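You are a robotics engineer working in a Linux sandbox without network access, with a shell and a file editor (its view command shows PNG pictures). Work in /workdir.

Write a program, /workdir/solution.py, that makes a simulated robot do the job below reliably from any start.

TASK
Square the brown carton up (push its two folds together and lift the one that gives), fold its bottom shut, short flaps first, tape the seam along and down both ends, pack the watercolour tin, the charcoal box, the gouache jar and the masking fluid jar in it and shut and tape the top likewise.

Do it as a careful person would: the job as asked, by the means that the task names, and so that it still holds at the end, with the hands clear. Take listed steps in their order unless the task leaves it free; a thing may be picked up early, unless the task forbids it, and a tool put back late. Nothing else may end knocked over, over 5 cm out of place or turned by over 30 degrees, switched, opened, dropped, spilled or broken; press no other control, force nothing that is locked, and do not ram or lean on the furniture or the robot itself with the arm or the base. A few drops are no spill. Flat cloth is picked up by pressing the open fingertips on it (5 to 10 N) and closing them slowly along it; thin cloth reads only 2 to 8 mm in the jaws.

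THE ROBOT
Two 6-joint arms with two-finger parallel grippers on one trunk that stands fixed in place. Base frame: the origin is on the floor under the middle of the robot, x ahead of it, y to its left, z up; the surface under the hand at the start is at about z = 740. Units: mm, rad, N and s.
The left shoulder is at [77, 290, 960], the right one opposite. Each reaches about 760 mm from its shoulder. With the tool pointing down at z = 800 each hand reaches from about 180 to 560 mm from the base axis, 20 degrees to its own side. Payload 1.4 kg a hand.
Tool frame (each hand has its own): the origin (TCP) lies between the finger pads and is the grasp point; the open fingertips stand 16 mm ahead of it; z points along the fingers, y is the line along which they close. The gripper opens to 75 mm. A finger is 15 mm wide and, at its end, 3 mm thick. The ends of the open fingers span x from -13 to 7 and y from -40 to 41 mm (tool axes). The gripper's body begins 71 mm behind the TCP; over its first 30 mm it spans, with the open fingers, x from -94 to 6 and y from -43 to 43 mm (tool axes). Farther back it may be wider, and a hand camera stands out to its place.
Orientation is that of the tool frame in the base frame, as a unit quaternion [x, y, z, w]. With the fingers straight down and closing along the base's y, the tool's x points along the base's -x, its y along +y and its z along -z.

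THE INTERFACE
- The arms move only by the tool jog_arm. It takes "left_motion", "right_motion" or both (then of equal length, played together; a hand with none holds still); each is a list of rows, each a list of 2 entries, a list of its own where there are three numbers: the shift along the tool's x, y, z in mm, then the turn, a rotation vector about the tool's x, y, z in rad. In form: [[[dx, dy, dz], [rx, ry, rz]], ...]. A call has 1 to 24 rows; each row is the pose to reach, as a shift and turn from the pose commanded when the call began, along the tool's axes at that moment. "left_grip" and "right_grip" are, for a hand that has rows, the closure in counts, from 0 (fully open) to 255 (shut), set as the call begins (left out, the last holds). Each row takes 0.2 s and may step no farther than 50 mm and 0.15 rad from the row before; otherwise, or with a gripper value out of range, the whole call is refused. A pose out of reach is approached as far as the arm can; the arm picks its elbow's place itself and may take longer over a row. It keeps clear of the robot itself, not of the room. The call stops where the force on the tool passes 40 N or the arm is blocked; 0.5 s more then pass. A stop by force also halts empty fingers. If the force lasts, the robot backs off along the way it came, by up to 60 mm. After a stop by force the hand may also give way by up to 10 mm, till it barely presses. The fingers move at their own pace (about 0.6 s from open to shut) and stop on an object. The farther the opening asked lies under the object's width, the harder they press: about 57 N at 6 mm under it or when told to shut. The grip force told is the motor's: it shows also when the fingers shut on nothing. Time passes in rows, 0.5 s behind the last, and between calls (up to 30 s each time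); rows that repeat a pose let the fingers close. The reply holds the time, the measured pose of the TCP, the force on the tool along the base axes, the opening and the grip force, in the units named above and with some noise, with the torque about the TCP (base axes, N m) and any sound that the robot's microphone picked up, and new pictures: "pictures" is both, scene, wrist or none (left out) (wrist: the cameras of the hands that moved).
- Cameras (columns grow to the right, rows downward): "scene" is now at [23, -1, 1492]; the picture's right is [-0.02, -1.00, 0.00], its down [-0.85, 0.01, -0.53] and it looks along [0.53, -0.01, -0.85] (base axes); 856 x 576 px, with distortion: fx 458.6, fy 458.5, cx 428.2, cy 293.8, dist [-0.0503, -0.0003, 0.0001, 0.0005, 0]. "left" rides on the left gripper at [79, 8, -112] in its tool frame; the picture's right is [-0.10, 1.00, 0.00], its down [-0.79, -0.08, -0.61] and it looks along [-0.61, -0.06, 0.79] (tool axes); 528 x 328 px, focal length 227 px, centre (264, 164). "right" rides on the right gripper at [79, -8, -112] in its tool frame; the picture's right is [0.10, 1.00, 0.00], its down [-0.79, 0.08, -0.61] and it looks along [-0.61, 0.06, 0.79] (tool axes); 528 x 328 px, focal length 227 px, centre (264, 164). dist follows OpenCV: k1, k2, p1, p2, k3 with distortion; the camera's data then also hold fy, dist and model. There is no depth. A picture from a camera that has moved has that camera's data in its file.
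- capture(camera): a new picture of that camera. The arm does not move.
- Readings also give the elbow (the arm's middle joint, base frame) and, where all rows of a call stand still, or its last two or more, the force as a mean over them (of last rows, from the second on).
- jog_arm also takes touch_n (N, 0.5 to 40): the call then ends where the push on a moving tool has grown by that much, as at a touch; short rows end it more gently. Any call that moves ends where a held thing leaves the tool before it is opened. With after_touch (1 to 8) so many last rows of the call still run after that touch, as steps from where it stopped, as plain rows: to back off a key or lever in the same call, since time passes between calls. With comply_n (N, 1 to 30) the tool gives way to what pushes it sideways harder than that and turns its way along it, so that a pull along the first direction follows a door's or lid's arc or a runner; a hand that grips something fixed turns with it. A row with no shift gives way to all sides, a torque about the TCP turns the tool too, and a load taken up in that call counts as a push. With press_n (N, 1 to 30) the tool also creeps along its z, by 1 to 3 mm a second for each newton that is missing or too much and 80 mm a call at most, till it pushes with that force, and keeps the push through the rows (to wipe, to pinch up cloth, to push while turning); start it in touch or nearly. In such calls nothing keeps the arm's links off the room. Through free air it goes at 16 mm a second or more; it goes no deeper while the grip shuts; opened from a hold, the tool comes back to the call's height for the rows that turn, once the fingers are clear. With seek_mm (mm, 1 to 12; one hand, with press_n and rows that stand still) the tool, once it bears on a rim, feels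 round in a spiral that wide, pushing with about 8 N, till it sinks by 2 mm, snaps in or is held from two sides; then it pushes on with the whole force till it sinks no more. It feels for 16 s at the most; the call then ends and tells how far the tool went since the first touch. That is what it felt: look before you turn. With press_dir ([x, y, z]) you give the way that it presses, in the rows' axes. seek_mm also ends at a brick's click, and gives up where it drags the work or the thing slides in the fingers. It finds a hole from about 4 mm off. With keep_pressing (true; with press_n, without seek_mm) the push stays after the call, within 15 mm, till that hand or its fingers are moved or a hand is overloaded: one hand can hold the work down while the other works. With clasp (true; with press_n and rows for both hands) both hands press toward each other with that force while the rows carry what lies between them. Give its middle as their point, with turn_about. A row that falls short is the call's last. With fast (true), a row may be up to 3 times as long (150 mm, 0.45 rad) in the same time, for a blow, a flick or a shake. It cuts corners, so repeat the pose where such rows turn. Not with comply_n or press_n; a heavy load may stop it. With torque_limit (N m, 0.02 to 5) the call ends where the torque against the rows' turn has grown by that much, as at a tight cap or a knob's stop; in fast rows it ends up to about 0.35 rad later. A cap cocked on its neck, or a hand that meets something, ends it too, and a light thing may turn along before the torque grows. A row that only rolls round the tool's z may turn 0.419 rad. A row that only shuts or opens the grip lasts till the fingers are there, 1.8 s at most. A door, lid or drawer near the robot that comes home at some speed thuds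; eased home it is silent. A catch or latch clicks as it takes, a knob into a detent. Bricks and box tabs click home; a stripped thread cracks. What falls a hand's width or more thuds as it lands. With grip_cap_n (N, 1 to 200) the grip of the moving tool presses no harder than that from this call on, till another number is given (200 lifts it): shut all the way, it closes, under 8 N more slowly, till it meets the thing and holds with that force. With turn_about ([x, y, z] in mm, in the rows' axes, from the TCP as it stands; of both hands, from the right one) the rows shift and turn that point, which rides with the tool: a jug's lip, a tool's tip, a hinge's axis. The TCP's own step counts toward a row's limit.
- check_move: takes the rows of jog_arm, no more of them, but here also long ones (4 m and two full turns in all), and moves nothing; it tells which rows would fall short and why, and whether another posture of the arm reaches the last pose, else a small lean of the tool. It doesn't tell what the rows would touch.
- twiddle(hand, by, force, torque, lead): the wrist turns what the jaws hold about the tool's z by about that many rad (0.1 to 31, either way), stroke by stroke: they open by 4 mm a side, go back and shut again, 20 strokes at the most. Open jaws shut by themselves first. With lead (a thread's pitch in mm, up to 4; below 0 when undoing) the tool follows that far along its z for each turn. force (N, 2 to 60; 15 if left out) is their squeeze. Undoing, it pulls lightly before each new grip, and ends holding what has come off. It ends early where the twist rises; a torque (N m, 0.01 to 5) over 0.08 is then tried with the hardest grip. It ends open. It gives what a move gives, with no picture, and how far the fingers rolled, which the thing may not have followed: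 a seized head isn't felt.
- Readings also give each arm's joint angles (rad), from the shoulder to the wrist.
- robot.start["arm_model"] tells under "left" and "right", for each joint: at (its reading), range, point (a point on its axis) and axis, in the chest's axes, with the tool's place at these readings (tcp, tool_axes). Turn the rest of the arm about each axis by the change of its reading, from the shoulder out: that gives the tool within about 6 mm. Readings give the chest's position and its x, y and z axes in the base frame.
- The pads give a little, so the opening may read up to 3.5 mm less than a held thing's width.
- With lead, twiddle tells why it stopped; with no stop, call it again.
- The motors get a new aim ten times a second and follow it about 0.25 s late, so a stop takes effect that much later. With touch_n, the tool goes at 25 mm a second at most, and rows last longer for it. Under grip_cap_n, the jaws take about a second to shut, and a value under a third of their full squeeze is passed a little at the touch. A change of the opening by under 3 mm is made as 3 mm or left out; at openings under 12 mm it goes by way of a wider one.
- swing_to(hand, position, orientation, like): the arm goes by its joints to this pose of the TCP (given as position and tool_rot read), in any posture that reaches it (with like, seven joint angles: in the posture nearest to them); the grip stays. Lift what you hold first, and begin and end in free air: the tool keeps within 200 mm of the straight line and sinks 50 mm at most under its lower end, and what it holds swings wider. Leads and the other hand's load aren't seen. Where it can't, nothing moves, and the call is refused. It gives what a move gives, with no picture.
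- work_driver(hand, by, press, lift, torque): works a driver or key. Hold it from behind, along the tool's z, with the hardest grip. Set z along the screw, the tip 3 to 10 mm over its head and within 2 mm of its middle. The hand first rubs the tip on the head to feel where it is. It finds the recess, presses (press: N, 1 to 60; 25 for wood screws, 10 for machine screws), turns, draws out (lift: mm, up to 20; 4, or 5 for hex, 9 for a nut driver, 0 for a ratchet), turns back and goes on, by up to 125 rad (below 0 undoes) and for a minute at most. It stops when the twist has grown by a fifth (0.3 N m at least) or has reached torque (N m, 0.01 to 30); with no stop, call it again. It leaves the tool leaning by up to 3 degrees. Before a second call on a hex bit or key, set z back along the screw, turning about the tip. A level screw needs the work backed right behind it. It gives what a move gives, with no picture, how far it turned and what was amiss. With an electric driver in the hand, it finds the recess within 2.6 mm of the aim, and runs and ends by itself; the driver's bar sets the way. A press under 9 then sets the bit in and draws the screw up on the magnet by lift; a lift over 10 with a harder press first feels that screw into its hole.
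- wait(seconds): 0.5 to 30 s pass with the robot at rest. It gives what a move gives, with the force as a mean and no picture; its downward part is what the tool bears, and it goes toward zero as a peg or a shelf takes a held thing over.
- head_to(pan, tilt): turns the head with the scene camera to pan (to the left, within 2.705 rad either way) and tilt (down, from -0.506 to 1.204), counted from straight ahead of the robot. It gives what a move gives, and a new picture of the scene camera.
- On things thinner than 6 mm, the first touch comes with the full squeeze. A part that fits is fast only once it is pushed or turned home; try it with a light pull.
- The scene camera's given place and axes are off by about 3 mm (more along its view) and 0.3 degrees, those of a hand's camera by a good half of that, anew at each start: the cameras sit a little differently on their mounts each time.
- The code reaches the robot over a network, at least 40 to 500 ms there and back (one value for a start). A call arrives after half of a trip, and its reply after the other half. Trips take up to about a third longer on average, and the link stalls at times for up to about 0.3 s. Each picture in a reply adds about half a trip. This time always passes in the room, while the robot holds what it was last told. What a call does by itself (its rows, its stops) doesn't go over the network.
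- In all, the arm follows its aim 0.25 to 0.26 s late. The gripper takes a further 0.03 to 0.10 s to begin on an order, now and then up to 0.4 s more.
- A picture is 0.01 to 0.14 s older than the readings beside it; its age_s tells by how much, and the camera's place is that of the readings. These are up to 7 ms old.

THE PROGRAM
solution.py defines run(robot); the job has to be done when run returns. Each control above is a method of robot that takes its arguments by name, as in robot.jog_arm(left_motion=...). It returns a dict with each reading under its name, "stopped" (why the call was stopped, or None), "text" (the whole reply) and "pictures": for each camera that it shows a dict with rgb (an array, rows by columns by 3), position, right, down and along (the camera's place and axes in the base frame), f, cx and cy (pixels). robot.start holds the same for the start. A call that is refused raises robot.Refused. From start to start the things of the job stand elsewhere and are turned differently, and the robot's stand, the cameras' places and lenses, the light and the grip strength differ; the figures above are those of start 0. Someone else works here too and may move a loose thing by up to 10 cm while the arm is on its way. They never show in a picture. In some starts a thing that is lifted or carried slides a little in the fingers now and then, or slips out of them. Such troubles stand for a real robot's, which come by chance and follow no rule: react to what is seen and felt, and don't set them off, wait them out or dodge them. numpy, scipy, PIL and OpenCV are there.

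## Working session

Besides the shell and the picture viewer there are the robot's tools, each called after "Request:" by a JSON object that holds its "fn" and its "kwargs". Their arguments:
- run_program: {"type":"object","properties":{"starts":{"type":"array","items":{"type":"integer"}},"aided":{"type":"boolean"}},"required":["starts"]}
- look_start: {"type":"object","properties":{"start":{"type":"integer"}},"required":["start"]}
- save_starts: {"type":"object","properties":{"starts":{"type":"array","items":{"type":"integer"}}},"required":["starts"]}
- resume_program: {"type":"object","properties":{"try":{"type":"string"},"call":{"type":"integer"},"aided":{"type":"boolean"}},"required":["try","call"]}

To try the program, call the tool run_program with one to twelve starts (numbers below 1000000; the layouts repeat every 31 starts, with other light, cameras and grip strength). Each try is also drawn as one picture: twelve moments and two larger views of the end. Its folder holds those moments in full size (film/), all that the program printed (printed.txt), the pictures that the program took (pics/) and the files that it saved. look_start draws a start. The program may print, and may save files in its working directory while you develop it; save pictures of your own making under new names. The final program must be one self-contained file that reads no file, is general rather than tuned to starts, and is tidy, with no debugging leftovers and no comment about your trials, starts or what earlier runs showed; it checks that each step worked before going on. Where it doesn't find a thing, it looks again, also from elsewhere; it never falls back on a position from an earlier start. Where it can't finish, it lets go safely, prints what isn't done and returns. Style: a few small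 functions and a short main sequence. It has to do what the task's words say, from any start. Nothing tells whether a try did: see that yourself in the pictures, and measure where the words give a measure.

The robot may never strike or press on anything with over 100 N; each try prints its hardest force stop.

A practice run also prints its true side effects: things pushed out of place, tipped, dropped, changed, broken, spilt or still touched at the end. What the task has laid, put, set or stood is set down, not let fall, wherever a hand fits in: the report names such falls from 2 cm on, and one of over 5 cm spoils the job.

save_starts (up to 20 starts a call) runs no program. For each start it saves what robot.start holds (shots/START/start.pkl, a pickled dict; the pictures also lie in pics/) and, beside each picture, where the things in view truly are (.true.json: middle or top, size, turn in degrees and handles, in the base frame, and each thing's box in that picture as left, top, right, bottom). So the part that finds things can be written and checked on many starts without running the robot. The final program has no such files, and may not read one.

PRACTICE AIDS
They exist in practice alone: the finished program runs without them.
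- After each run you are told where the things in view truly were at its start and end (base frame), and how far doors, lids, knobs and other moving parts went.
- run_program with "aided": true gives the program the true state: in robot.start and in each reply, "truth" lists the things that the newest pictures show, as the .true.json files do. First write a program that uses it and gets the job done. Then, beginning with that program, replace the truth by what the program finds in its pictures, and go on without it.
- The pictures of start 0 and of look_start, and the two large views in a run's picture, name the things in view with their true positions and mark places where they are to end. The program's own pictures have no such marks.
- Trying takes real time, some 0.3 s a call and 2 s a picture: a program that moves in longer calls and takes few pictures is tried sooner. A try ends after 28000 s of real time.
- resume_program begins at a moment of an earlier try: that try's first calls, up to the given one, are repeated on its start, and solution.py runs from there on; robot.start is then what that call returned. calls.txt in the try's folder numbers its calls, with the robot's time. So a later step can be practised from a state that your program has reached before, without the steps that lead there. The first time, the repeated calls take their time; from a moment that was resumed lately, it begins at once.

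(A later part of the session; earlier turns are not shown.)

Request:
{"fn": "run_program", "kwargs": {"starts": [1012,1013,1014,1015,1016,1017,1018,1019,1020,1021,1034,1039], "aided": false}}

```text
start 1012: the program ran to its end; ended at 1214 s after 784 calls; force stops 0; side effects: none; picture: runs/091_start1012/film.png
truly, at the start (base frame, mm): watercolour tin middle [477.0, -48.0, 751.0], turned 78.0 degrees; brown carton inside top [387.0, -230.0, 813.0], turned -90.0 degrees; charcoal box middle [352.0, 55.0, 753.0], turned -1.0 degrees; gouache jar middle [583.0, -108.0, 761.0], turned 179.0 degrees; masking fluid jar middle [314.0, -47.0, 761.0], turned 114.0 degrees; brown carton left bottom flap middle [350.0, -200.0, 748.0], turned to 0.0 degrees (shut 90.0, open 0.0); brown carton front bottom flap middle [346.0, -230.0, 742.0], turned to 0.0 degrees (shut 90.0, open 0.0); brown carton left wall middle [432.0, -200.0, 748.0], turned to 2.0 degrees (shut 90.0, open 0.0); brown carton back bottom flap middle [346.0, -370.0, 751.0], turned to 0.0 degrees (shut 90.0, open 0.0); brown carton back wall middle [432.0, -370.0, 751.0], turned to 178.0 degrees (shut 90.0, open 0.0); brown carton left top flap middle [514.0, -200.0, 748.0], turned to 0.0 degrees (shut 90.0, open 0.0); brown carton front top flap middle [518.0, -230.0, 742.0], turned to 0.0 degrees (shut 90.0, open 0.0); brown carton back top flap middle [518.0, -370.0, 751.0], turned to 0.0 degrees (shut 90.0, open 0.0)
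truly, at the end (base frame, mm): brown carton middle [457.0, -70.0, 792.0], turned -37.0 degrees; charcoal box middle [397.0, -156.0, 760.0], turned -127.0 degrees; red tape gun middle [468.0, -617.0, 769.0], turned 9.0 degrees; frame side middle [372.0, -854.0, 827.0], turned -90.0 degrees; frame side middle [372.0, -921.0, 827.0], turned 90.0 degrees; wooden holder middle [372.0, -888.0, 753.0], turned -90.0 degrees
truly, parts that move: brown carton left bottom flap turns from 90 (shut) to 0 (open) degrees: 0 at the start, 0 to 164.4 on the way, 89.7 at the end; brown carton front bottom flap turns from 90 (shut) to 0 (open) degrees: 0 at the start, -2.4 to 90.3 on the way, 90 at the end; brown carton left wall turns from 90 (shut) to 0 (open) degrees: 2 at the start, 2 to 135 on the way, 87.2 at the end; brown carton back bottom flap turns from 90 (shut) to 0 (open) degrees: 0 at the start, -2 to 90.3 on the way, 90 at the end; brown carton back wall turns from 90 (shut) to 0 (open) degrees: 178 at the start, 45 to 178 on the way, 92.8 at the end; brown carton left top flap turns from 90 (shut) to 0 (open) degrees: 0 at the start, -113.5 to 162.3 on the way, 90 at the end; brown carton front top flap turns from 90 (shut) to 0 (open) degrees: 0 at the start, -1.5 to 90.3 on the way, 90.3 at the end; brown carton back top flap turns from 90 (shut) to 0 (open) degrees: 0 at the start, -0.8 to 90.4 on the way, 90.1 at the end
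The carton is packed and taped.

start 1013: the program ran to its end; ended at 1270 s after 770 calls; force stops 0; side effects: none; picture: runs/091_start1013/film.png
truly, at the start (base frame, mm): watercolour tin middle [463.0, 86.0, 751.0], turned -104.0 degrees; brown carton inside top [465.0, -111.0, 813.0], turned -94.0 degrees; charcoal box middle [330.0, 95.0, 753.0], turned 14.0 degrees; gouache jar middle [623.0, 57.0, 761.0], turned -134.0 degrees; masking fluid jar middle [468.0, 174.0, 761.0], turned -171.0 degrees; brown carton back bottom flap middle [414.0, -248.0, 751.0], turned to 0.0 degrees (shut 90.0, open 0.0); brown carton front bottom flap middle [423.0, -108.0, 742.0], turned to 0.0 degrees (shut 90.0, open 0.0); brown carton left bottom flap middle [429.0, -79.0, 748.0], turned to 0.0 degrees (shut 90.0, open 0.0); brown carton back wall middle [500.0, -254.0, 751.0], turned to 178.0 degrees (shut 90.0, open 0.0); brown carton left wall middle [511.0, -84.0, 748.0], turned to 2.0 degrees (shut 90.0, open 0.0); brown carton back top flap middle [586.0, -260.0, 751.0], turned to 0.0 degrees (shut 90.0, open 0.0); brown carton front top flap middle [596.0, -120.0, 742.0], turned to 0.0 degrees (shut 90.0, open 0.0); brown carton left top flap middle [594.0, -90.0, 748.0], turned to 0.0 degrees (shut 90.0, open 0.0); red tape gun middle [486.0, -451.0, 769.0], turned 28.0 degrees
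truly, at the end (base frame, mm): brown carton middle [460.0, 17.0, 792.0], turned -38.0 degrees; frame side middle [372.0, -754.0, 827.0], turned -90.0 degrees; frame side middle [372.0, -821.0, 827.0], turned 90.0 degrees; wooden holder middle [372.0, -788.0, 753.0], turned -90.0 degrees; red tape gun middle [485.0, -450.0, 769.0], turned 28.0 degrees; glazing sheet middle [525.0, -780.0, 808.0], turned -90.0 degrees
truly, parts that move: brown carton back bottom flap turns from 90 (shut) to 0 (open) degrees: 0 at the start, 0 to 90.3 on the way, 90 at the end; brown carton front bottom flap turns from 90 (shut) to 0 (open) degrees: 0 at the start, 0 to 90.4 on the way, 90.1 at the end; brown carton left bottom flap turns from 90 (shut) to 0 (open) degrees: 0 at the start, 0 to 162.6 on the way, 89.7 at the end; brown carton back wall turns from 90 (shut) to 0 (open) degrees: 178 at the start, 45 to 178 on the way, 92.7 at the end; brown carton left wall turns from 90 (shut) to 0 (open) degrees: 2 at the start, 2 to 135 on the way, 87.3 at the end; brown carton back top flap turns from 90 (shut) to 0 (open) degrees: 0 at the start, -1.4 to 90.4 on the way, 90.1 at the end; brown carton front top flap turns from 90 (shut) to 0 (open) degrees: 0 at the start, -1.2 to 90.3 on the way, 90.3 at the end; brown carton left top flap turns from 90 (shut) to 0 (open) degrees: 0 at the start, -115.8 to 161.6 on the way, 90 at the end
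The carton is packed and taped.

start 1014: the program ran to its end; ended at 1516 s after 974 calls; force stops 0; side effects: none; picture: runs/091_start1014/film.png
truly, at the start (base frame, mm): watercolour tin middle [430.0, -40.0, 751.0], turned 110.0 degrees; brown carton inside top [472.0, -252.0, 813.0], turned -99.0 degrees; charcoal box middle [424.0, 65.0, 753.0], turned 76.0 degrees; gouache jar middle [679.0, -34.0, 761.0], turned 64.0 degrees; masking fluid jar middle [593.0, -72.0, 761.0], turned 43.0 degrees; brown carton front bottom flap middle [431.0, -246.0, 742.0], turned to 0.0 degrees (shut 90.0, open 0.0); brown carton left bottom flap middle [439.0, -217.0, 748.0], turned to 0.0 degrees (shut 90.0, open 0.0); brown carton back bottom flap middle [410.0, -384.0, 751.0], turned to 0.0 degrees (shut 90.0, open 0.0); brown carton left wall middle [520.0, -229.0, 748.0], turned to 2.0 degrees (shut 90.0, open 0.0); brown carton back wall middle [495.0, -397.0, 751.0], turned to 178.0 degrees (shut 90.0, open 0.0); brown carton left top flap middle [602.0, -241.0, 748.0], turned to 0.0 degrees (shut 90.0, open 0.0); brown carton front top flap middle [601.0, -272.0, 742.0], turned to 0.0 degrees (shut 90.0, open 0.0); brown carton back top flap middle [581.0, -410.0, 751.0], turned to 0.0 degrees (shut 90.0, open 0.0)
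truly, at the end (base frame, mm): brown carton middle [464.0, -69.0, 792.0], turned -36.0 degrees; frame side middle [472.0, -854.0, 827.0], turned -90.0 degrees; red tape gun middle [559.0, -610.0, 769.0], turned 20.0 degrees
truly, parts that move: brown carton front bottom flap turns from 90 (shut) to 0 (open) degrees: 0 at the start, -1.5 to 90.4 on the way, 90 at the end; brown carton left bottom flap turns from 90 (shut) to 0 (open) degrees: 0 at the start, -0.5 to 163.6 on the way, 89.7 at the end; brown carton back bottom flap turns from 90 (shut) to 0 (open) degrees: 0 at the start, -1.5 to 90.4 on the way, 90 at the end; brown carton left wall turns from 90 (shut) to 0 (open) degrees: 2 at the start, 2 to 135 on the way, 89.2 at the end; brown carton back wall turns from 90 (shut) to 0 (open) degrees: 178 at the start, 45 to 178 on the way, 90.8 at the end; brown carton left top flap turns from 90 (shut) to 0 (open) degrees: 0 at the start, -111.9 to 162 on the way, 90 at the end; brown carton front top flap turns from 90 (shut) to 0 (open) degrees: 0 at the start, -2.8 to 90.4 on the way, 90.3 at the end; brown carton back top flap turns from 90 (shut) to 0 (open) degrees: 0 at the start, -0.8 to 90.4 on the way, 90.1 at the end
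Trouble: a move ended early: stopped in row 1 (left hand): the held thing left the tool; the commanded pose is now the measured one.
Trouble: a move ended early: right hand out of reach, approached as far as the arm can.
Trouble: a move ended early: right hand out of reach, approached as far as the arm can.
Trouble: no tape comes off the roll.
The carton is packed and taped.

start 1015: the program ran to its end; ended at 1281 s after 802 calls; force stops 0; side effects: none; picture: runs/091_start1015/film.png
truly, at the start (base frame, mm): watercolour tin middle [421.0, 26.0, 751.0], turned -104.0 degrees; brown carton inside top [476.0, -145.0, 813.0], turned -109.0 degrees; charcoal box middle [434.0, 170.0, 753.0], turned -88.0 degrees; gouache jar middle [537.0, 68.0, 761.0], turned -62.0 degrees; masking fluid jar middle [549.0, 199.0, 761.0], turned 154.0 degrees; brown carton back bottom flap middle [391.0, -264.0, 751.0], turned to 0.0 degrees (shut 90.0, open 0.0); brown carton right bottom flap middle [385.0, -294.0, 744.0], turned to -0.0 degrees (shut 90.0, open 0.0); brown carton front bottom flap middle [437.0, -132.0, 742.0], turned to 0.0 degrees (shut 90.0, open 0.0); brown carton left bottom flap middle [450.0, -104.0, 748.0], turned to 0.0 degrees (shut 90.0, open 0.0); brown carton back wall middle [472.0, -292.0, 751.0], turned to 178.0 degrees (shut 90.0, open 0.0); brown carton left wall middle [528.0, -131.0, 748.0], turned to 2.0 degrees (shut 90.0, open 0.0); brown carton back top flap middle [554.0, -320.0, 751.0], turned to 0.0 degrees (shut 90.0, open 0.0); brown carton front top flap middle [600.0, -188.0, 742.0], turned to 0.0 degrees (shut 90.0, open 0.0); brown carton left top flap middle [606.0, -158.0, 748.0], turned to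 0.0 degrees (shut 90.0, open 0.0)
truly, at the end (base frame, mm): brown carton middle [465.0, -68.0, 792.0], turned -39.0 degrees; charcoal box middle [403.0, -151.0, 760.0], turned 51.0 degrees; frame side middle [472.0, -754.0, 827.0], turned -90.0 degrees; frame side middle [472.0, -821.0, 827.0], turned 90.0 degrees; wooden holder middle [472.0, -788.0, 753.0], turned -90.0 degrees
truly, parts that move: brown carton back bottom flap turns from 90 (shut) to 0 (open) degrees: 0 at the start, 0 to 90.3 on the way, 90 at the end; brown carton right bottom flap turns from 90 (shut) to 0 (open) degrees: -0 at the start, -0 to 163.8 on the way, 89.7 at the end; brown carton front bottom flap turns from 90 (shut) to 0 (open) degrees: 0 at the start, 0 to 90.4 on the way, 90 at the end; brown carton left bottom flap turns from 90 (shut) to 0 (open) degrees: 0 at the start, 0 to 163 on the way, 89.7 at the end; brown carton back wall turns from 90 (shut) to 0 (open) degrees: 178 at the start, 45 to 178 on the way, 92.8 at the end; brown carton left wall turns from 90 (shut) to 0 (open) degrees: 2 at the start, 2 to 135 on the way, 87.2 at the end; brown carton back top flap turns from 90 (shut) to 0 (open) degrees: 0 at the start, -1.3 to 90.4 on the way, 90.1 at the end; brown carton front top flap turns from 90 (shut) to 0 (open) degrees: 0 at the start, -3.3 to 90.3 on the way, 90.3 at the end
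Trouble: a move ended early: stopped in row 6 (right hand): the held thing left the tool; the commanded pose is now the measured one.
The carton is packed and taped.

start 1016: the program ran to its end; ended at 760 s after 431 calls; force stops 0; side effects: none; picture: runs/091_start1016/film.png
truly, at the start (base frame, mm): brown carton middle [436.0, -149.0, 742.0], turned -75.0 degrees; watercolour tin middle [519.0, 96.0, 751.0], turned -38.0 degrees; brown carton inside top [393.0, -161.0, 813.0], turned -75.0 degrees; charcoal box middle [362.0, 94.0, 753.0], turned -24.0 degrees; gouache jar middle [458.0, 201.0, 761.0], turned 18.0 degrees; masking fluid jar middle [695.0, 24.0, 761.0], turned -28.0 degrees; brown carton left bottom flap middle [349.0, -142.0, 748.0], turned to 0.0 degrees (shut 90.0, open 0.0); brown carton front bottom flap middle [353.0, -172.0, 742.0], turned to 0.0 degrees (shut 90.0, open 0.0); brown carton back bottom flap middle [389.0, -307.0, 751.0], turned to 0.0 degrees (shut 90.0, open 0.0); brown carton left wall middle [428.0, -120.0, 748.0], turned to 2.0 degrees (shut 90.0, open 0.0); brown carton back wall middle [472.0, -284.0, 751.0], turned to 178.0 degrees (shut 90.0, open 0.0); brown carton left top flap middle [508.0, -99.0, 748.0], turned to 0.0 degrees (shut 90.0, open 0.0); brown carton front top flap middle [519.0, -127.0, 742.0], turned to 0.0 degrees (shut 90.0, open 0.0); brown carton back top flap middle [556.0, -262.0, 751.0], turned to 0.0 degrees (shut 90.0, open 0.0); red tape gun middle [508.0, -511.0, 769.0], turned 33.0 degrees
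truly, at the end (base frame, mm): brown carton middle [303.0, -88.0, 861.0], turned -92.0 degrees; watercolour tin middle [580.0, 210.0, 751.0], turned -83.0 degrees; brown carton inside top [375.0, -90.0, 906.0], turned -92.0 degrees; charcoal box middle [344.0, 186.0, 753.0], turned -22.0 degrees; gouache jar middle [458.0, 201.0, 761.0], turned 18.0 degrees; masking fluid jar middle [583.0, 112.0, 761.0], turned -28.0 degrees; frame side middle [422.0, -754.0, 827.0], turned -90.0 degrees; frame side middle [422.0, -821.0, 827.0], turned 90.0 degrees; wooden holder middle [422.0, -788.0, 753.0], turned -90.0 degrees; red tape gun middle [508.0, -511.0, 769.0], turned 33.0 degrees; brown carton right wall middle [372.0, -195.0, 861.0], turned to 87.2 degrees (shut 90.0, open 0.0)
truly, parts that move: brown carton left bottom flap turns from 90 (shut) to 0 (open) degrees: 0 at the start, 0 to 164.5 on the way, 91.3 at the end; brown carton front bottom flap turns from 90 (shut) to 0 (open) degrees: 0 at the start, -0.3 to 77.1 on the way, 42.2 at the end; brown carton back bottom flap turns from 90 (shut) to 0 (open) degrees: 0 at the start, 0 to 48.2 on the way, 24 at the end; brown carton left wall turns from 90 (shut) to 0 (open) degrees: 2 at the start, 2 to 135 on the way, 87.2 at the end; brown carton back wall turns from 90 (shut) to 0 (open) degrees: 178 at the start, 45 to 178 on the way, 92.8 at the end; brown carton left top flap turns from 90 (shut) to 0 (open) degrees: 0 at the start, 0 to 1.3 on the way, 0.3 at the end; brown carton front top flap turns from 90 (shut) to 0 (open) degrees: 0 at the start, -3.7 to 9 on the way, 1.9 at the end; brown carton back top flap turns from 90 (shut) to 0 (open) degrees: 0 at the start, -1 to 4.4 on the way, 0.9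 at the end
Trouble: the charcoal box has been moved.
Trouble: the carton slides away under the long flaps.
Trouble: the carton slides away under the long flaps.
Trouble: the carton slides away under the long flaps.
Trouble: the carton slides away under the long flaps.
Trouble: the long flaps don't go down.
Trouble: the carton slides away under the long flaps.
Not done: folding the long bottom flaps; taping the bottom; turning it back; laying it on its side; standing it on its bottom; opening its top; bringing it to the right hand; packing the watercolour tin; packing the charcoal box; packing the gouache jar; packing the masking fluid jar; bringing it back to the middle; folding the short top flaps; folding the long top flaps; taping the top; putting the tape gun back

start 1017: the program ran to its end; ended at 1379 s after 747 calls; force stops 0; side effects: none; picture: runs/091_start1017/film.png
truly, at the start (base frame, mm): watercolour tin middle [325.0, 141.0, 751.0], turned -78.0 degrees; brown carton inside top [353.0, -174.0, 813.0], turned -75.0 degrees; charcoal box middle [499.0, 56.0, 753.0], turned 106.0 degrees; gouache jar middle [550.0, 205.0, 761.0], turned -135.0 degrees; masking fluid jar middle [625.0, 161.0, 761.0], turned 7.0 degrees; brown carton left bottom flap middle [309.0, -155.0, 748.0], turned to 0.0 degrees (shut 90.0, open 0.0); brown carton front bottom flap middle [313.0, -185.0, 742.0], turned to 0.0 degrees (shut 90.0, open 0.0); brown carton left wall middle [388.0, -134.0, 748.0], turned to 2.0 degrees (shut 90.0, open 0.0); brown carton left top flap middle [468.0, -113.0, 748.0], turned to 0.0 degrees (shut 90.0, open 0.0); brown carton back bottom flap middle [349.0, -320.0, 751.0], turned to 0.0 degrees (shut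 90.0, open 0.0); brown carton back wall middle [432.0, -298.0, 751.0], turned to 178.0 degrees (shut 90.0, open 0.0); brown carton back top flap middle [515.0, -276.0, 751.0], turned to 0.0 degrees (shut 90.0, open 0.0)
truly, at the end (base frame, mm): brown carton middle [453.0, -66.0, 792.0], turned -37.0 degrees; frame side middle [372.0, -754.0, 827.0], turned -90.0 degrees; frame side middle [372.0, -821.0, 827.0], turned 90.0 degrees; wooden holder middle [372.0, -788.0, 753.0], turned -90.0 degrees; glazing sheet middle [525.0, -780.0, 808.0], turned -90.0 degrees; red tape gun middle [551.0, -551.0, 769.0], turned 15.0 degrees
truly, parts that move: brown carton left bottom flap turns from 90 (shut) to 0 (open) degrees: 0 at the start, 0 to 162.3 on the way, 89.7 at the end; brown carton front bottom flap turns from 90 (shut) to 0 (open) degrees: 0 at the start, 0 to 90.4 on the way, 90 at the end; brown carton left wall turns from 90 (shut) to 0 (open) degrees: 2 at the start, 2 to 135 on the way, 87.2 at the end; brown carton left top flap turns from 90 (shut) to 0 (open) degrees: 0 at the start, -114.3 to 161.6 on the way, 90.2 at the end; brown carton back bottom flap turns from 90 (shut) to 0 (open) degrees: 0 at the start, 0 to 90.4 on the way, 90 at the end; brown carton back wall turns from 90 (shut) to 0 (open) degrees: 178 at the start, 45 to 178 on the way, 92.8 at the end; brown carton back top flap turns from 90 (shut) to 0 (open) degrees: 0 at the start, -1.4 to 90.4 on the way, 90.1 at the end; brown carton front top flap turns from 90 (shut) to 0 (open) degrees: 0 at the start, -1.3 to 90.4 on the way, 90.3 at the end
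The carton is packed and taped.

start 1018: the program ran to its end; ended at 1221 s after 781 calls; force stops 0; side effects: kit gun is still touched; picture: runs/091_start1018/film.png
truly, at the start (base frame, mm): watercolour tin middle [426.0, 112.0, 751.0], turned 55.0 degrees; brown carton inside top [481.0, -69.0, 813.0], turned -121.0 degrees; charcoal box middle [301.0, 169.0, 753.0], turned -164.0 degrees; gouache jar middle [584.0, 148.0, 761.0], turned -58.0 degrees; masking fluid jar middle [407.0, 221.0, 761.0], turned 148.0 degrees; brown carton back bottom flap middle [374.0, -168.0, 751.0], turned to 0.0 degrees (shut 90.0, open 0.0); brown carton right bottom flap middle [362.0, -196.0, 744.0], turned to -0.0 degrees (shut 90.0, open 0.0); brown carton left bottom flap middle [464.0, -24.0, 748.0], turned to 0.0 degrees (shut 90.0, open 0.0); brown carton front bottom flap middle [445.0, -48.0, 742.0], turned to 0.0 degrees (shut 90.0, open 0.0); brown carton back wall middle [449.0, -212.0, 751.0], turned to 178.0 degrees (shut 90.0, open 0.0); brown carton left wall middle [535.0, -66.0, 748.0], turned to 2.0 degrees (shut 90.0, open 0.0); brown carton back top flap middle [523.0, -256.0, 751.0], turned to 0.0 degrees (shut 90.0, open 0.0); brown carton front top flap middle [594.0, -135.0, 742.0], turned to 0.0 degrees (shut 90.0, open 0.0); brown carton left top flap middle [606.0, -107.0, 748.0], turned to 0.0 degrees (shut 90.0, open 0.0)
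truly, at the end (base frame, mm): brown carton middle [458.0, 14.0, 792.0], turned -38.0 degrees; gouache jar middle [437.0, -18.0, 790.0], turned 84.0 degrees; masking fluid jar middle [401.0, -67.0, 794.0], turned 140.0 degrees; red tape gun middle [441.0, -451.0, 769.0], turned 51.0 degrees; frame side middle [372.0, -704.0, 827.0], turned -90.0 degrees; wooden holder middle [372.0, -737.0, 753.0], turned -90.0 degrees; glazing sheet middle [525.0, -730.0, 808.0], turned -90.0 degrees; slotted stand middle [557.0, -730.0, 754.0], turned -90.0 degrees; frame side middle [372.0, -771.0, 827.0], turned 90.0 degrees; small picture middle [585.0, -730.0, 808.0], turned -90.0 degrees; brown carton right wall middle [497.0, -107.0, 792.0], turned to 87.5 degrees (shut 90.0, open 0.0); brown carton back wall middle [375.0, -103.0, 792.0], turned to 92.5 degrees (shut 90.0, open 0.0); brown carton right bottom flap middle [468.0, -86.0, 745.0], turned to 89.7 degrees (shut 90.0, open 0.0); brown carton right top flap middle [468.0, -86.0, 839.0], turned to 89.9 degrees (shut 90.0, open 0.0); brown carton back top flap middle [397.0, -75.0, 843.0], turned to 90.1 degrees (shut 90.0, open 0.0)
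truly, parts that move: brown carton back bottom flap turns from 90 (shut) to 0 (open) degrees: 0 at the start, -1.8 to 90.4 on the way, 90 at the end; brown carton right bottom flap turns from 90 (shut) to 0 (open) degrees: -0 at the start, -0 to 162.5 on the way, 89.7 at the end; brown carton left bottom flap turns from 90 (shut) to 0 (open) degrees: 0 at the start, 0 to 164.3 on the way, 89.7 at the end; brown carton front bottom flap turns from 90 (shut) to 0 (open) degrees: 0 at the start, -1.7 to 90.4 on the way, 90.1 at the end; brown carton back wall turns from 90 (shut) to 0 (open) degrees: 178 at the start, 45 to 178 on the way, 92.5 at the end; brown carton left wall turns from 90 (shut) to 0 (open) degrees: 2 at the start, 2 to 135 on the way, 87.5 at the end; brown carton back top flap turns from 90 (shut) to 0 (open) degrees: 0 at the start, -0.7 to 90.4 on the way, 90.1 at the end; brown carton front top flap turns from 90 (shut) to 0 (open) degrees: 0 at the start, -1.9 to 90.3 on the way, 90.2 at the end
Trouble: the carton has slipped from between the hands.
Trouble: the tape gun doesn't come down on the table.
Trouble: the tape gun doesn't come down on the table.
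Trouble: the tape gun doesn't come down on the table.
Trouble: the tape gun doesn't come down on the table.
Trouble: the tape gun doesn't come down on the table.
Trouble: the tape gun doesn't come down on the table.
Not done: taping the top; putting the tape gun back

start 1019: the program ran to its end; ended at 1414 s after 736 calls; force stops 0; side effects: none; picture: runs/091_start1019/film.png
truly, at the start (base frame, mm): watercolour tin middle [401.0, 261.0, 751.0], turned 52.0 degrees; brown carton inside top [467.0, -21.0, 813.0], turned -99.0 degrees; charcoal box middle [662.0, 229.0, 753.0], turned -99.0 degrees; gouache jar middle [543.0, 241.0, 761.0], turned -160.0 degrees; masking fluid jar middle [499.0, 330.0, 761.0], turned 160.0 degrees; brown carton front bottom flap middle [426.0, -14.0, 742.0], turned to 0.0 degrees (shut 90.0, open 0.0); brown carton left bottom flap middle [434.0, 15.0, 748.0], turned to 0.0 degrees (shut 90.0, open 0.0); brown carton back bottom flap middle [405.0, -153.0, 751.0], turned to 0.0 degrees (shut 90.0, open 0.0); brown carton left wall middle [516.0, 2.0, 748.0], turned to 2.0 degrees (shut 90.0, open 0.0); brown carton back wall middle [490.0, -166.0, 751.0], turned to 178.0 degrees (shut 90.0, open 0.0); brown carton left top flap middle [597.0, -10.0, 748.0], turned to 0.0 degrees (shut 90.0, open 0.0); brown carton front top flap middle [597.0, -40.0, 742.0], turned to 0.0 degrees (shut 90.0, open 0.0); brown carton back top flap middle [576.0, -179.0, 751.0], turned to 0.0 degrees (shut 90.0, open 0.0)
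truly, at the end (base frame, mm): brown carton middle [454.0, 16.0, 792.0], turned -38.0 degrees; frame side middle [422.0, -654.0, 827.0], turned -90.0 degrees; frame side middle [422.0, -721.0, 827.0], turned 90.0 degrees; wooden holder middle [422.0, -687.0, 753.0], turned -90.0 degrees; glazing sheet middle [575.0, -680.0, 808.0], turned -90.0 degrees; red tape gun middle [519.0, -420.0, 769.0], turned 9.0 degrees
truly, parts that move: brown carton front bottom flap turns from 90 (shut) to 0 (open) degrees: 0 at the start, -0.7 to 90.4 on the way, 90 at the end; brown carton left bottom flap turns from 90 (shut) to 0 (open) degrees: 0 at the start, 0 to 164 on the way, 89.7 at the end; brown carton back bottom flap turns from 90 (shut) to 0 (open) degrees: 0 at the start, -0.9 to 90.4 on the way, 90 at the end; brown carton left wall turns from 90 (shut) to 0 (open) degrees: 2 at the start, 2 to 135 on the way, 88.3 at the end; brown carton back wall turns from 90 (shut) to 0 (open) degrees: 178 at the start, 45 to 178 on the way, 91.7 at the end; brown carton left top flap turns from 90 (shut) to 0 (open) degrees: 0 at the start, -116 to 161.8 on the way, 90.3 at the end; brown carton front top flap turns from 90 (shut) to 0 (open) degrees: 0 at the start, -1.5 to 90.4 on the way, 90.3 at the end; brown carton back top flap turns from 90 (shut) to 0 (open) degrees: 0 at the start, -1.1 to 90.4 on the way, 90 at the end
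Trouble: the watercolour tin has been moved.
The carton is packed and taped.

start 1020: the program ran to its end; ended at 1537 s after 768 calls; force stops 0; side effects: none; picture: runs/091_start1020/film.png
truly, at the start (base frame, mm): brown carton middle [359.0, -49.0, 742.0], turned -113.0 degrees; watercolour tin middle [405.0, 167.0, 751.0], turned -110.0 degrees; brown carton inside top [318.0, -32.0, 813.0], turned -113.0 degrees; charcoal box middle [283.0, 213.0, 753.0], turned -156.0 degrees; gouache jar middle [521.0, 62.0, 761.0], turned 105.0 degrees; masking fluid jar middle [554.0, 148.0, 761.0], turned 13.0 degrees; brown carton front bottom flap middle [279.0, -16.0, 742.0], turned to 0.0 degrees (shut 90.0, open 0.0); brown carton left bottom flap middle [294.0, 10.0, 748.0], turned to 0.0 degrees (shut 90.0, open 0.0); brown carton back bottom flap middle [226.0, -145.0, 751.0], turned to 0.0 degrees (shut 90.0, open 0.0); brown carton left wall middle [371.0, -21.0, 748.0], turned to 2.0 degrees (shut 90.0, open 0.0); brown carton back wall middle [305.0, -178.0, 751.0], turned to 178.0 degrees (shut 90.0, open 0.0); brown carton left top flap middle [447.0, -53.0, 748.0], turned to 0.0 degrees (shut 90.0, open 0.0); brown carton front top flap middle [439.0, -82.0, 742.0], turned to 0.0 degrees (shut 90.0, open 0.0); brown carton back top flap middle [385.0, -212.0, 751.0], turned to 0.0 degrees (shut 90.0, open 0.0)
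truly, at the end (base frame, mm): brown carton middle [452.0, -8.0, 792.0], turned -38.0 degrees; frame side middle [322.0, -704.0, 827.0], turned -90.0 degrees; frame side middle [322.0, -771.0, 827.0], turned 90.0 degrees; wooden holder middle [322.0, -737.0, 753.0], turned -90.0 degrees; red tape gun middle [389.0, -486.0, 769.0], turned 16.0 degrees; glazing sheet middle [475.0, -730.0, 808.0], turned -90.0 degrees; small picture middle [535.0, -730.0, 808.0], turned -90.0 degrees; slotted stand middle [507.0, -730.0, 754.0], turned -90.0 degrees
truly, parts that move: brown carton front bottom flap turns from 90 (shut) to 0 (open) degrees: 0 at the start, 0 to 90.4 on the way, 90 at the end; brown carton left bottom flap turns from 90 (shut) to 0 (open) degrees: 0 at the start, 0 to 162.3 on the way, 89.7 at the end; brown carton back bottom flap turns from 90 (shut) to 0 (open) degrees: 0 at the start, 0 to 90.4 on the way, 90 at the end; brown carton left wall turns from 90 (shut) to 0 (open) degrees: 2 at the start, 2 to 135 on the way, 87.3 at the end; brown carton back wall turns from 90 (shut) to 0 (open) degrees: 178 at the start, 45 to 178 on the way, 92.7 at the end; brown carton left top flap turns from 90 (shut) to 0 (open) degrees: 0 at the start, -113.7 to 161.7 on the way, 90.5 at the end; brown carton front top flap turns from 90 (shut) to 0 (open) degrees: 0 at the start, -1.7 to 90.4 on the way, 90.3 at the end; brown carton back top flap turns from 90 (shut) to 0 (open) degrees: 0 at the start, -1.2 to 90.4 on the way, 90.1 at the end
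Trouble: a move ended early: stopped in row 20 (right hand): the held thing left the tool; the commanded pose is now the measured one.
The carton is packed and taped.

start 1021: the program ran to its end; ended at 1317 s after 835 calls; force stops 0; side effects: none; picture: runs/091_start1021/film.png
truly, at the start (base frame, mm): brown carton middle [425.0, -136.0, 742.0], turned -55.0 degrees; watercolour tin middle [378.0, 75.0, 751.0], turned -19.0 degrees; brown carton inside top [388.0, -162.0, 813.0], turned -55.0 degrees; charcoal box middle [500.0, 85.0, 753.0], turned -69.0 degrees; gouache jar middle [505.0, 186.0, 761.0], turned -91.0 degrees; masking fluid jar middle [422.0, 186.0, 761.0], turned 106.0 degrees; brown carton left bottom flap middle [340.0, -159.0, 748.0], turned to 0.0 degrees (shut 90.0, open 0.0); brown carton front bottom flap middle [354.0, -186.0, 742.0], turned to 0.0 degrees (shut 90.0, open 0.0); brown carton left wall middle [407.0, -111.0, 748.0], turned to 2.0 degrees (shut 90.0, open 0.0); brown carton left top flap middle [475.0, -64.0, 748.0], turned to 0.0 degrees (shut 90.0, open 0.0); brown carton front top flap middle [495.0, -86.0, 742.0], turned to 0.0 degrees (shut 90.0, open 0.0); brown carton back bottom flap middle [434.0, -300.0, 751.0], turned to 0.0 degrees (shut 90.0, open 0.0); brown carton back wall middle [505.0, -250.0, 751.0], turned to 178.0 degrees (shut 90.0, open 0.0); brown carton back top flap middle [576.0, -201.0, 751.0], turned to 0.0 degrees (shut 90.0, open 0.0)
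truly, at the end (base frame, mm): brown carton middle [462.0, -71.0, 792.0], turned -38.0 degrees; frame side middle [422.0, -754.0, 827.0], turned -90.0 degrees; frame side middle [422.0, -821.0, 827.0], turned 90.0 degrees; wooden holder middle [422.0, -787.0, 753.0], turned -90.0 degrees; red tape gun middle [498.0, -549.0, 769.0], turned 20.0 degrees; glazing sheet middle [575.0, -780.0, 808.0], turned -90.0 degrees
truly, parts that move: brown carton left bottom flap turns from 90 (shut) to 0 (open) degrees: 0 at the start, 0 to 163.6 on the way, 89.7 at the end; brown carton front bottom flap turns from 90 (shut) to 0 (open) degrees: 0 at the start, -2.1 to 90.3 on the way, 90.1 at the end; brown carton left wall turns from 90 (shut) to 0 (open) degrees: 2 at the start, 2 to 135 on the way, 87.2 at the end; brown carton left top flap turns from 90 (shut) to 0 (open) degrees: 0 at the start, -115.3 to 161.8 on the way, 90 at the end; brown carton front top flap turns from 90 (shut) to 0 (open) degrees: 0 at the start, -2.2 to 90.3 on the way, 90.3 at the end; brown carton back bottom flap turns from 90 (shut) to 0 (open) degrees: 0 at the start, -2.2 to 90.3 on the way, 90 at the end; brown carton back wall turns from 90 (shut) to 0 (open) degrees: 178 at the start, 45 to 178 on the way, 92.8 at the end; brown carton back top flap turns from 90 (shut) to 0 (open) degrees: 0 at the start, -0.9 to 90.4 on the way, 90.1 at the end
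Trouble: no tape comes off the roll.
The carton is packed and taped.

start 1034: the program ran to its end; ended at 1293 s after 799 calls; force stops 0; side effects: none; picture: runs/091_start1034/film.png
truly, at the start (base frame, mm): watercolour tin middle [730.0, 126.0, 751.0], turned 151.0 degrees; brown carton inside top [430.0, -87.0, 813.0], turned -92.0 degrees; charcoal box middle [436.0, 66.0, 753.0], turned -84.0 degrees; gouache jar middle [687.0, -66.0, 761.0], turned 105.0 degrees; masking fluid jar middle [565.0, 178.0, 761.0], turned -84.0 degrees; brown carton back bottom flap middle [384.0, -226.0, 751.0], turned to 0.0 degrees (shut 90.0, open 0.0); brown carton front bottom flap middle [389.0, -86.0, 742.0], turned to 0.0 degrees (shut 90.0, open 0.0); brown carton left bottom flap middle [393.0, -56.0, 748.0], turned to 0.0 degrees (shut 90.0, open 0.0); brown carton back wall middle [470.0, -229.0, 751.0], turned to 178.0 degrees (shut 90.0, open 0.0); brown carton left wall middle [476.0, -59.0, 748.0], turned to 2.0 degrees (shut 90.0, open 0.0); brown carton back top flap middle [556.0, -231.0, 751.0], turned to 0.0 degrees (shut 90.0, open 0.0); brown carton front top flap middle [561.0, -92.0, 742.0], turned to 0.0 degrees (shut 90.0, open 0.0); brown carton left top flap middle [558.0, -61.0, 748.0], turned to 0.0 degrees (shut 90.0, open 0.0)
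truly, at the end (base frame, mm): brown carton middle [468.0, -63.0, 792.0], turned -37.0 degrees; frame side middle [472.0, -754.0, 827.0], turned -90.0 degrees; frame side middle [472.0, -821.0, 827.0], turned 90.0 degrees; wooden holder middle [472.0, -788.0, 753.0], turned -90.0 degrees; red tape gun middle [555.0, -539.0, 769.0], turned 26.0 degrees
truly, parts that move: brown carton back bottom flap turns from 90 (shut) to 0 (open) degrees: 0 at the start, 0 to 90.3 on the way, 90 at the end; brown carton front bottom flap turns from 90 (shut) to 0 (open) degrees: 0 at the start, 0 to 90.4 on the way, 90 at the end; brown carton left bottom flap turns from 90 (shut) to 0 (open) degrees: 0 at the start, 0 to 164 on the way, 89.7 at the end; brown carton back wall turns from 90 (shut) to 0 (open) degrees: 178 at the start, 45 to 178 on the way, 92 at the end; brown carton left wall turns from 90 (shut) to 0 (open) degrees: 2 at the start, 2 to 135 on the way, 88 at the end; brown carton back top flap turns from 90 (shut) to 0 (open) degrees: 0 at the start, -1 to 90.4 on the way, 90.1 at the end; brown carton front top flap turns from 90 (shut) to 0 (open) degrees: 0 at the start, -6.2 to 90.4 on the way, 90.3 at the end; brown carton left top flap turns from 90 (shut) to 0 (open) degrees: 0 at the start, -111.5 to 160.8 on the way, 90 at the end
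The carton is packed and taped.

start 1039: the program ran to its end; ended at 1442 s after 825 calls; force stops 0; side effects: none; picture: runs/091_start1039/film.png
truly, at the start (base frame, mm): brown carton middle [496.0, -183.0, 742.0], turned -72.0 degrees; watercolour tin middle [490.0, -14.0, 751.0], turned 95.0 degrees; brown carton inside top [454.0, -197.0, 813.0], turned -72.0 degrees; charcoal box middle [480.0, 101.0, 753.0], turned -146.0 degrees; gouache jar middle [584.0, 68.0, 761.0], turned -14.0 degrees; masking fluid jar middle [687.0, 111.0, 761.0], turned -32.0 degrees; brown carton left bottom flap middle [409.0, -181.0, 748.0], turned to 0.0 degrees (shut 90.0, open 0.0); brown carton front bottom flap middle [415.0, -210.0, 742.0], turned to 0.0 degrees (shut 90.0, open 0.0); brown carton left wall middle [487.0, -154.0, 748.0], turned to 2.0 degrees (shut 90.0, open 0.0); brown carton back bottom flap middle [459.0, -343.0, 751.0], turned to 0.0 degrees (shut 90.0, open 0.0); brown carton left top flap middle [565.0, -128.0, 748.0], turned to 0.0 degrees (shut 90.0, open 0.0); brown carton back wall middle [541.0, -316.0, 751.0], turned to 178.0 degrees (shut 90.0, open 0.0); brown carton front top flap middle [578.0, -156.0, 742.0], turned to 0.0 degrees (shut 90.0, open 0.0); brown carton back top flap middle [623.0, -288.0, 751.0], turned to 0.0 degrees (shut 90.0, open 0.0)
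truly, at the end (base frame, mm): brown carton middle [464.0, -68.0, 792.0], turned -38.0 degrees; frame side middle [472.0, -804.0, 827.0], turned -90.0 degrees; frame side middle [472.0, -871.0, 827.0], turned 90.0 degrees; wooden holder middle [472.0, -837.0, 753.0], turned -90.0 degrees
truly, parts that move: brown carton left bottom flap turns from 90 (shut) to 0 (open) degrees: 0 at the start, 0 to 162.9 on the way, 89.7 at the end; brown carton front bottom flap turns from 90 (shut) to 0 (open) degrees: 0 at the start, 0 to 90.4 on the way, 90 at the end; brown carton left wall turns from 90 (shut) to 0 (open) degrees: 2 at the start, 2 to 135 on the way, 87.3 at the end; brown carton back bottom flap turns from 90 (shut) to 0 (open) degrees: 0 at the start, 0 to 90.3 on the way, 90 at the end; brown carton left top flap turns from 90 (shut) to 0 (open) degrees: 0 at the start, -114.9 to 161.4 on the way, 90 at the end; brown carton back wall turns from 90 (shut) to 0 (open) degrees: 178 at the start, 45 to 178 on the way, 92.7 at the end; brown carton front top flap turns from 90 (shut) to 0 (open) degrees: 0 at the start, -2.3 to 90.3 on the way, 90.3 at the end; brown carton back top flap turns from 90 (shut) to 0 (open) degrees: 0 at the start, -1 to 90.4 on the way, 90.1 at the end
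Trouble: a move ended early: stopped in row 11 (right hand): the held thing left the tool; the commanded pose is now the measured one.
The carton is packed and taped.
```

```bash
cd /workdir; ls; ls runs | tail -20; wc -l src/*.py solution.py
```

```text
dev
final.sh
mk.sh
pics
runs
shots
solution.py
solution_089.py
src
src_e17
start0
x
089_start1007
089_start1008
089_start1009
089_start1010
089_start1011
090_start1003
090_start11
090_start600
091_start1012
091_start1013
091_start1014
091_start1015
091_start1016
091_start1017
091_start1018
091_start1019
091_start1020
091_start1021
091_start1034
091_start1039
   148 src/a_math.py
   182 src/b_arm.py
   160 src/c_rig.py
   194 src/d_view.py
   165 src/e_things.py
   188 src/f_find.py
   358 src/g_items.py
   119 src/h_square.py
   112 src/i_turn.py
   145 src/j_flaps.py
   202 src/k_tape.py
    70 src/l_pack.py
    90 src/y_main.py
   157 src/z_dev.py
  2118 solution.py
  4408 total
```

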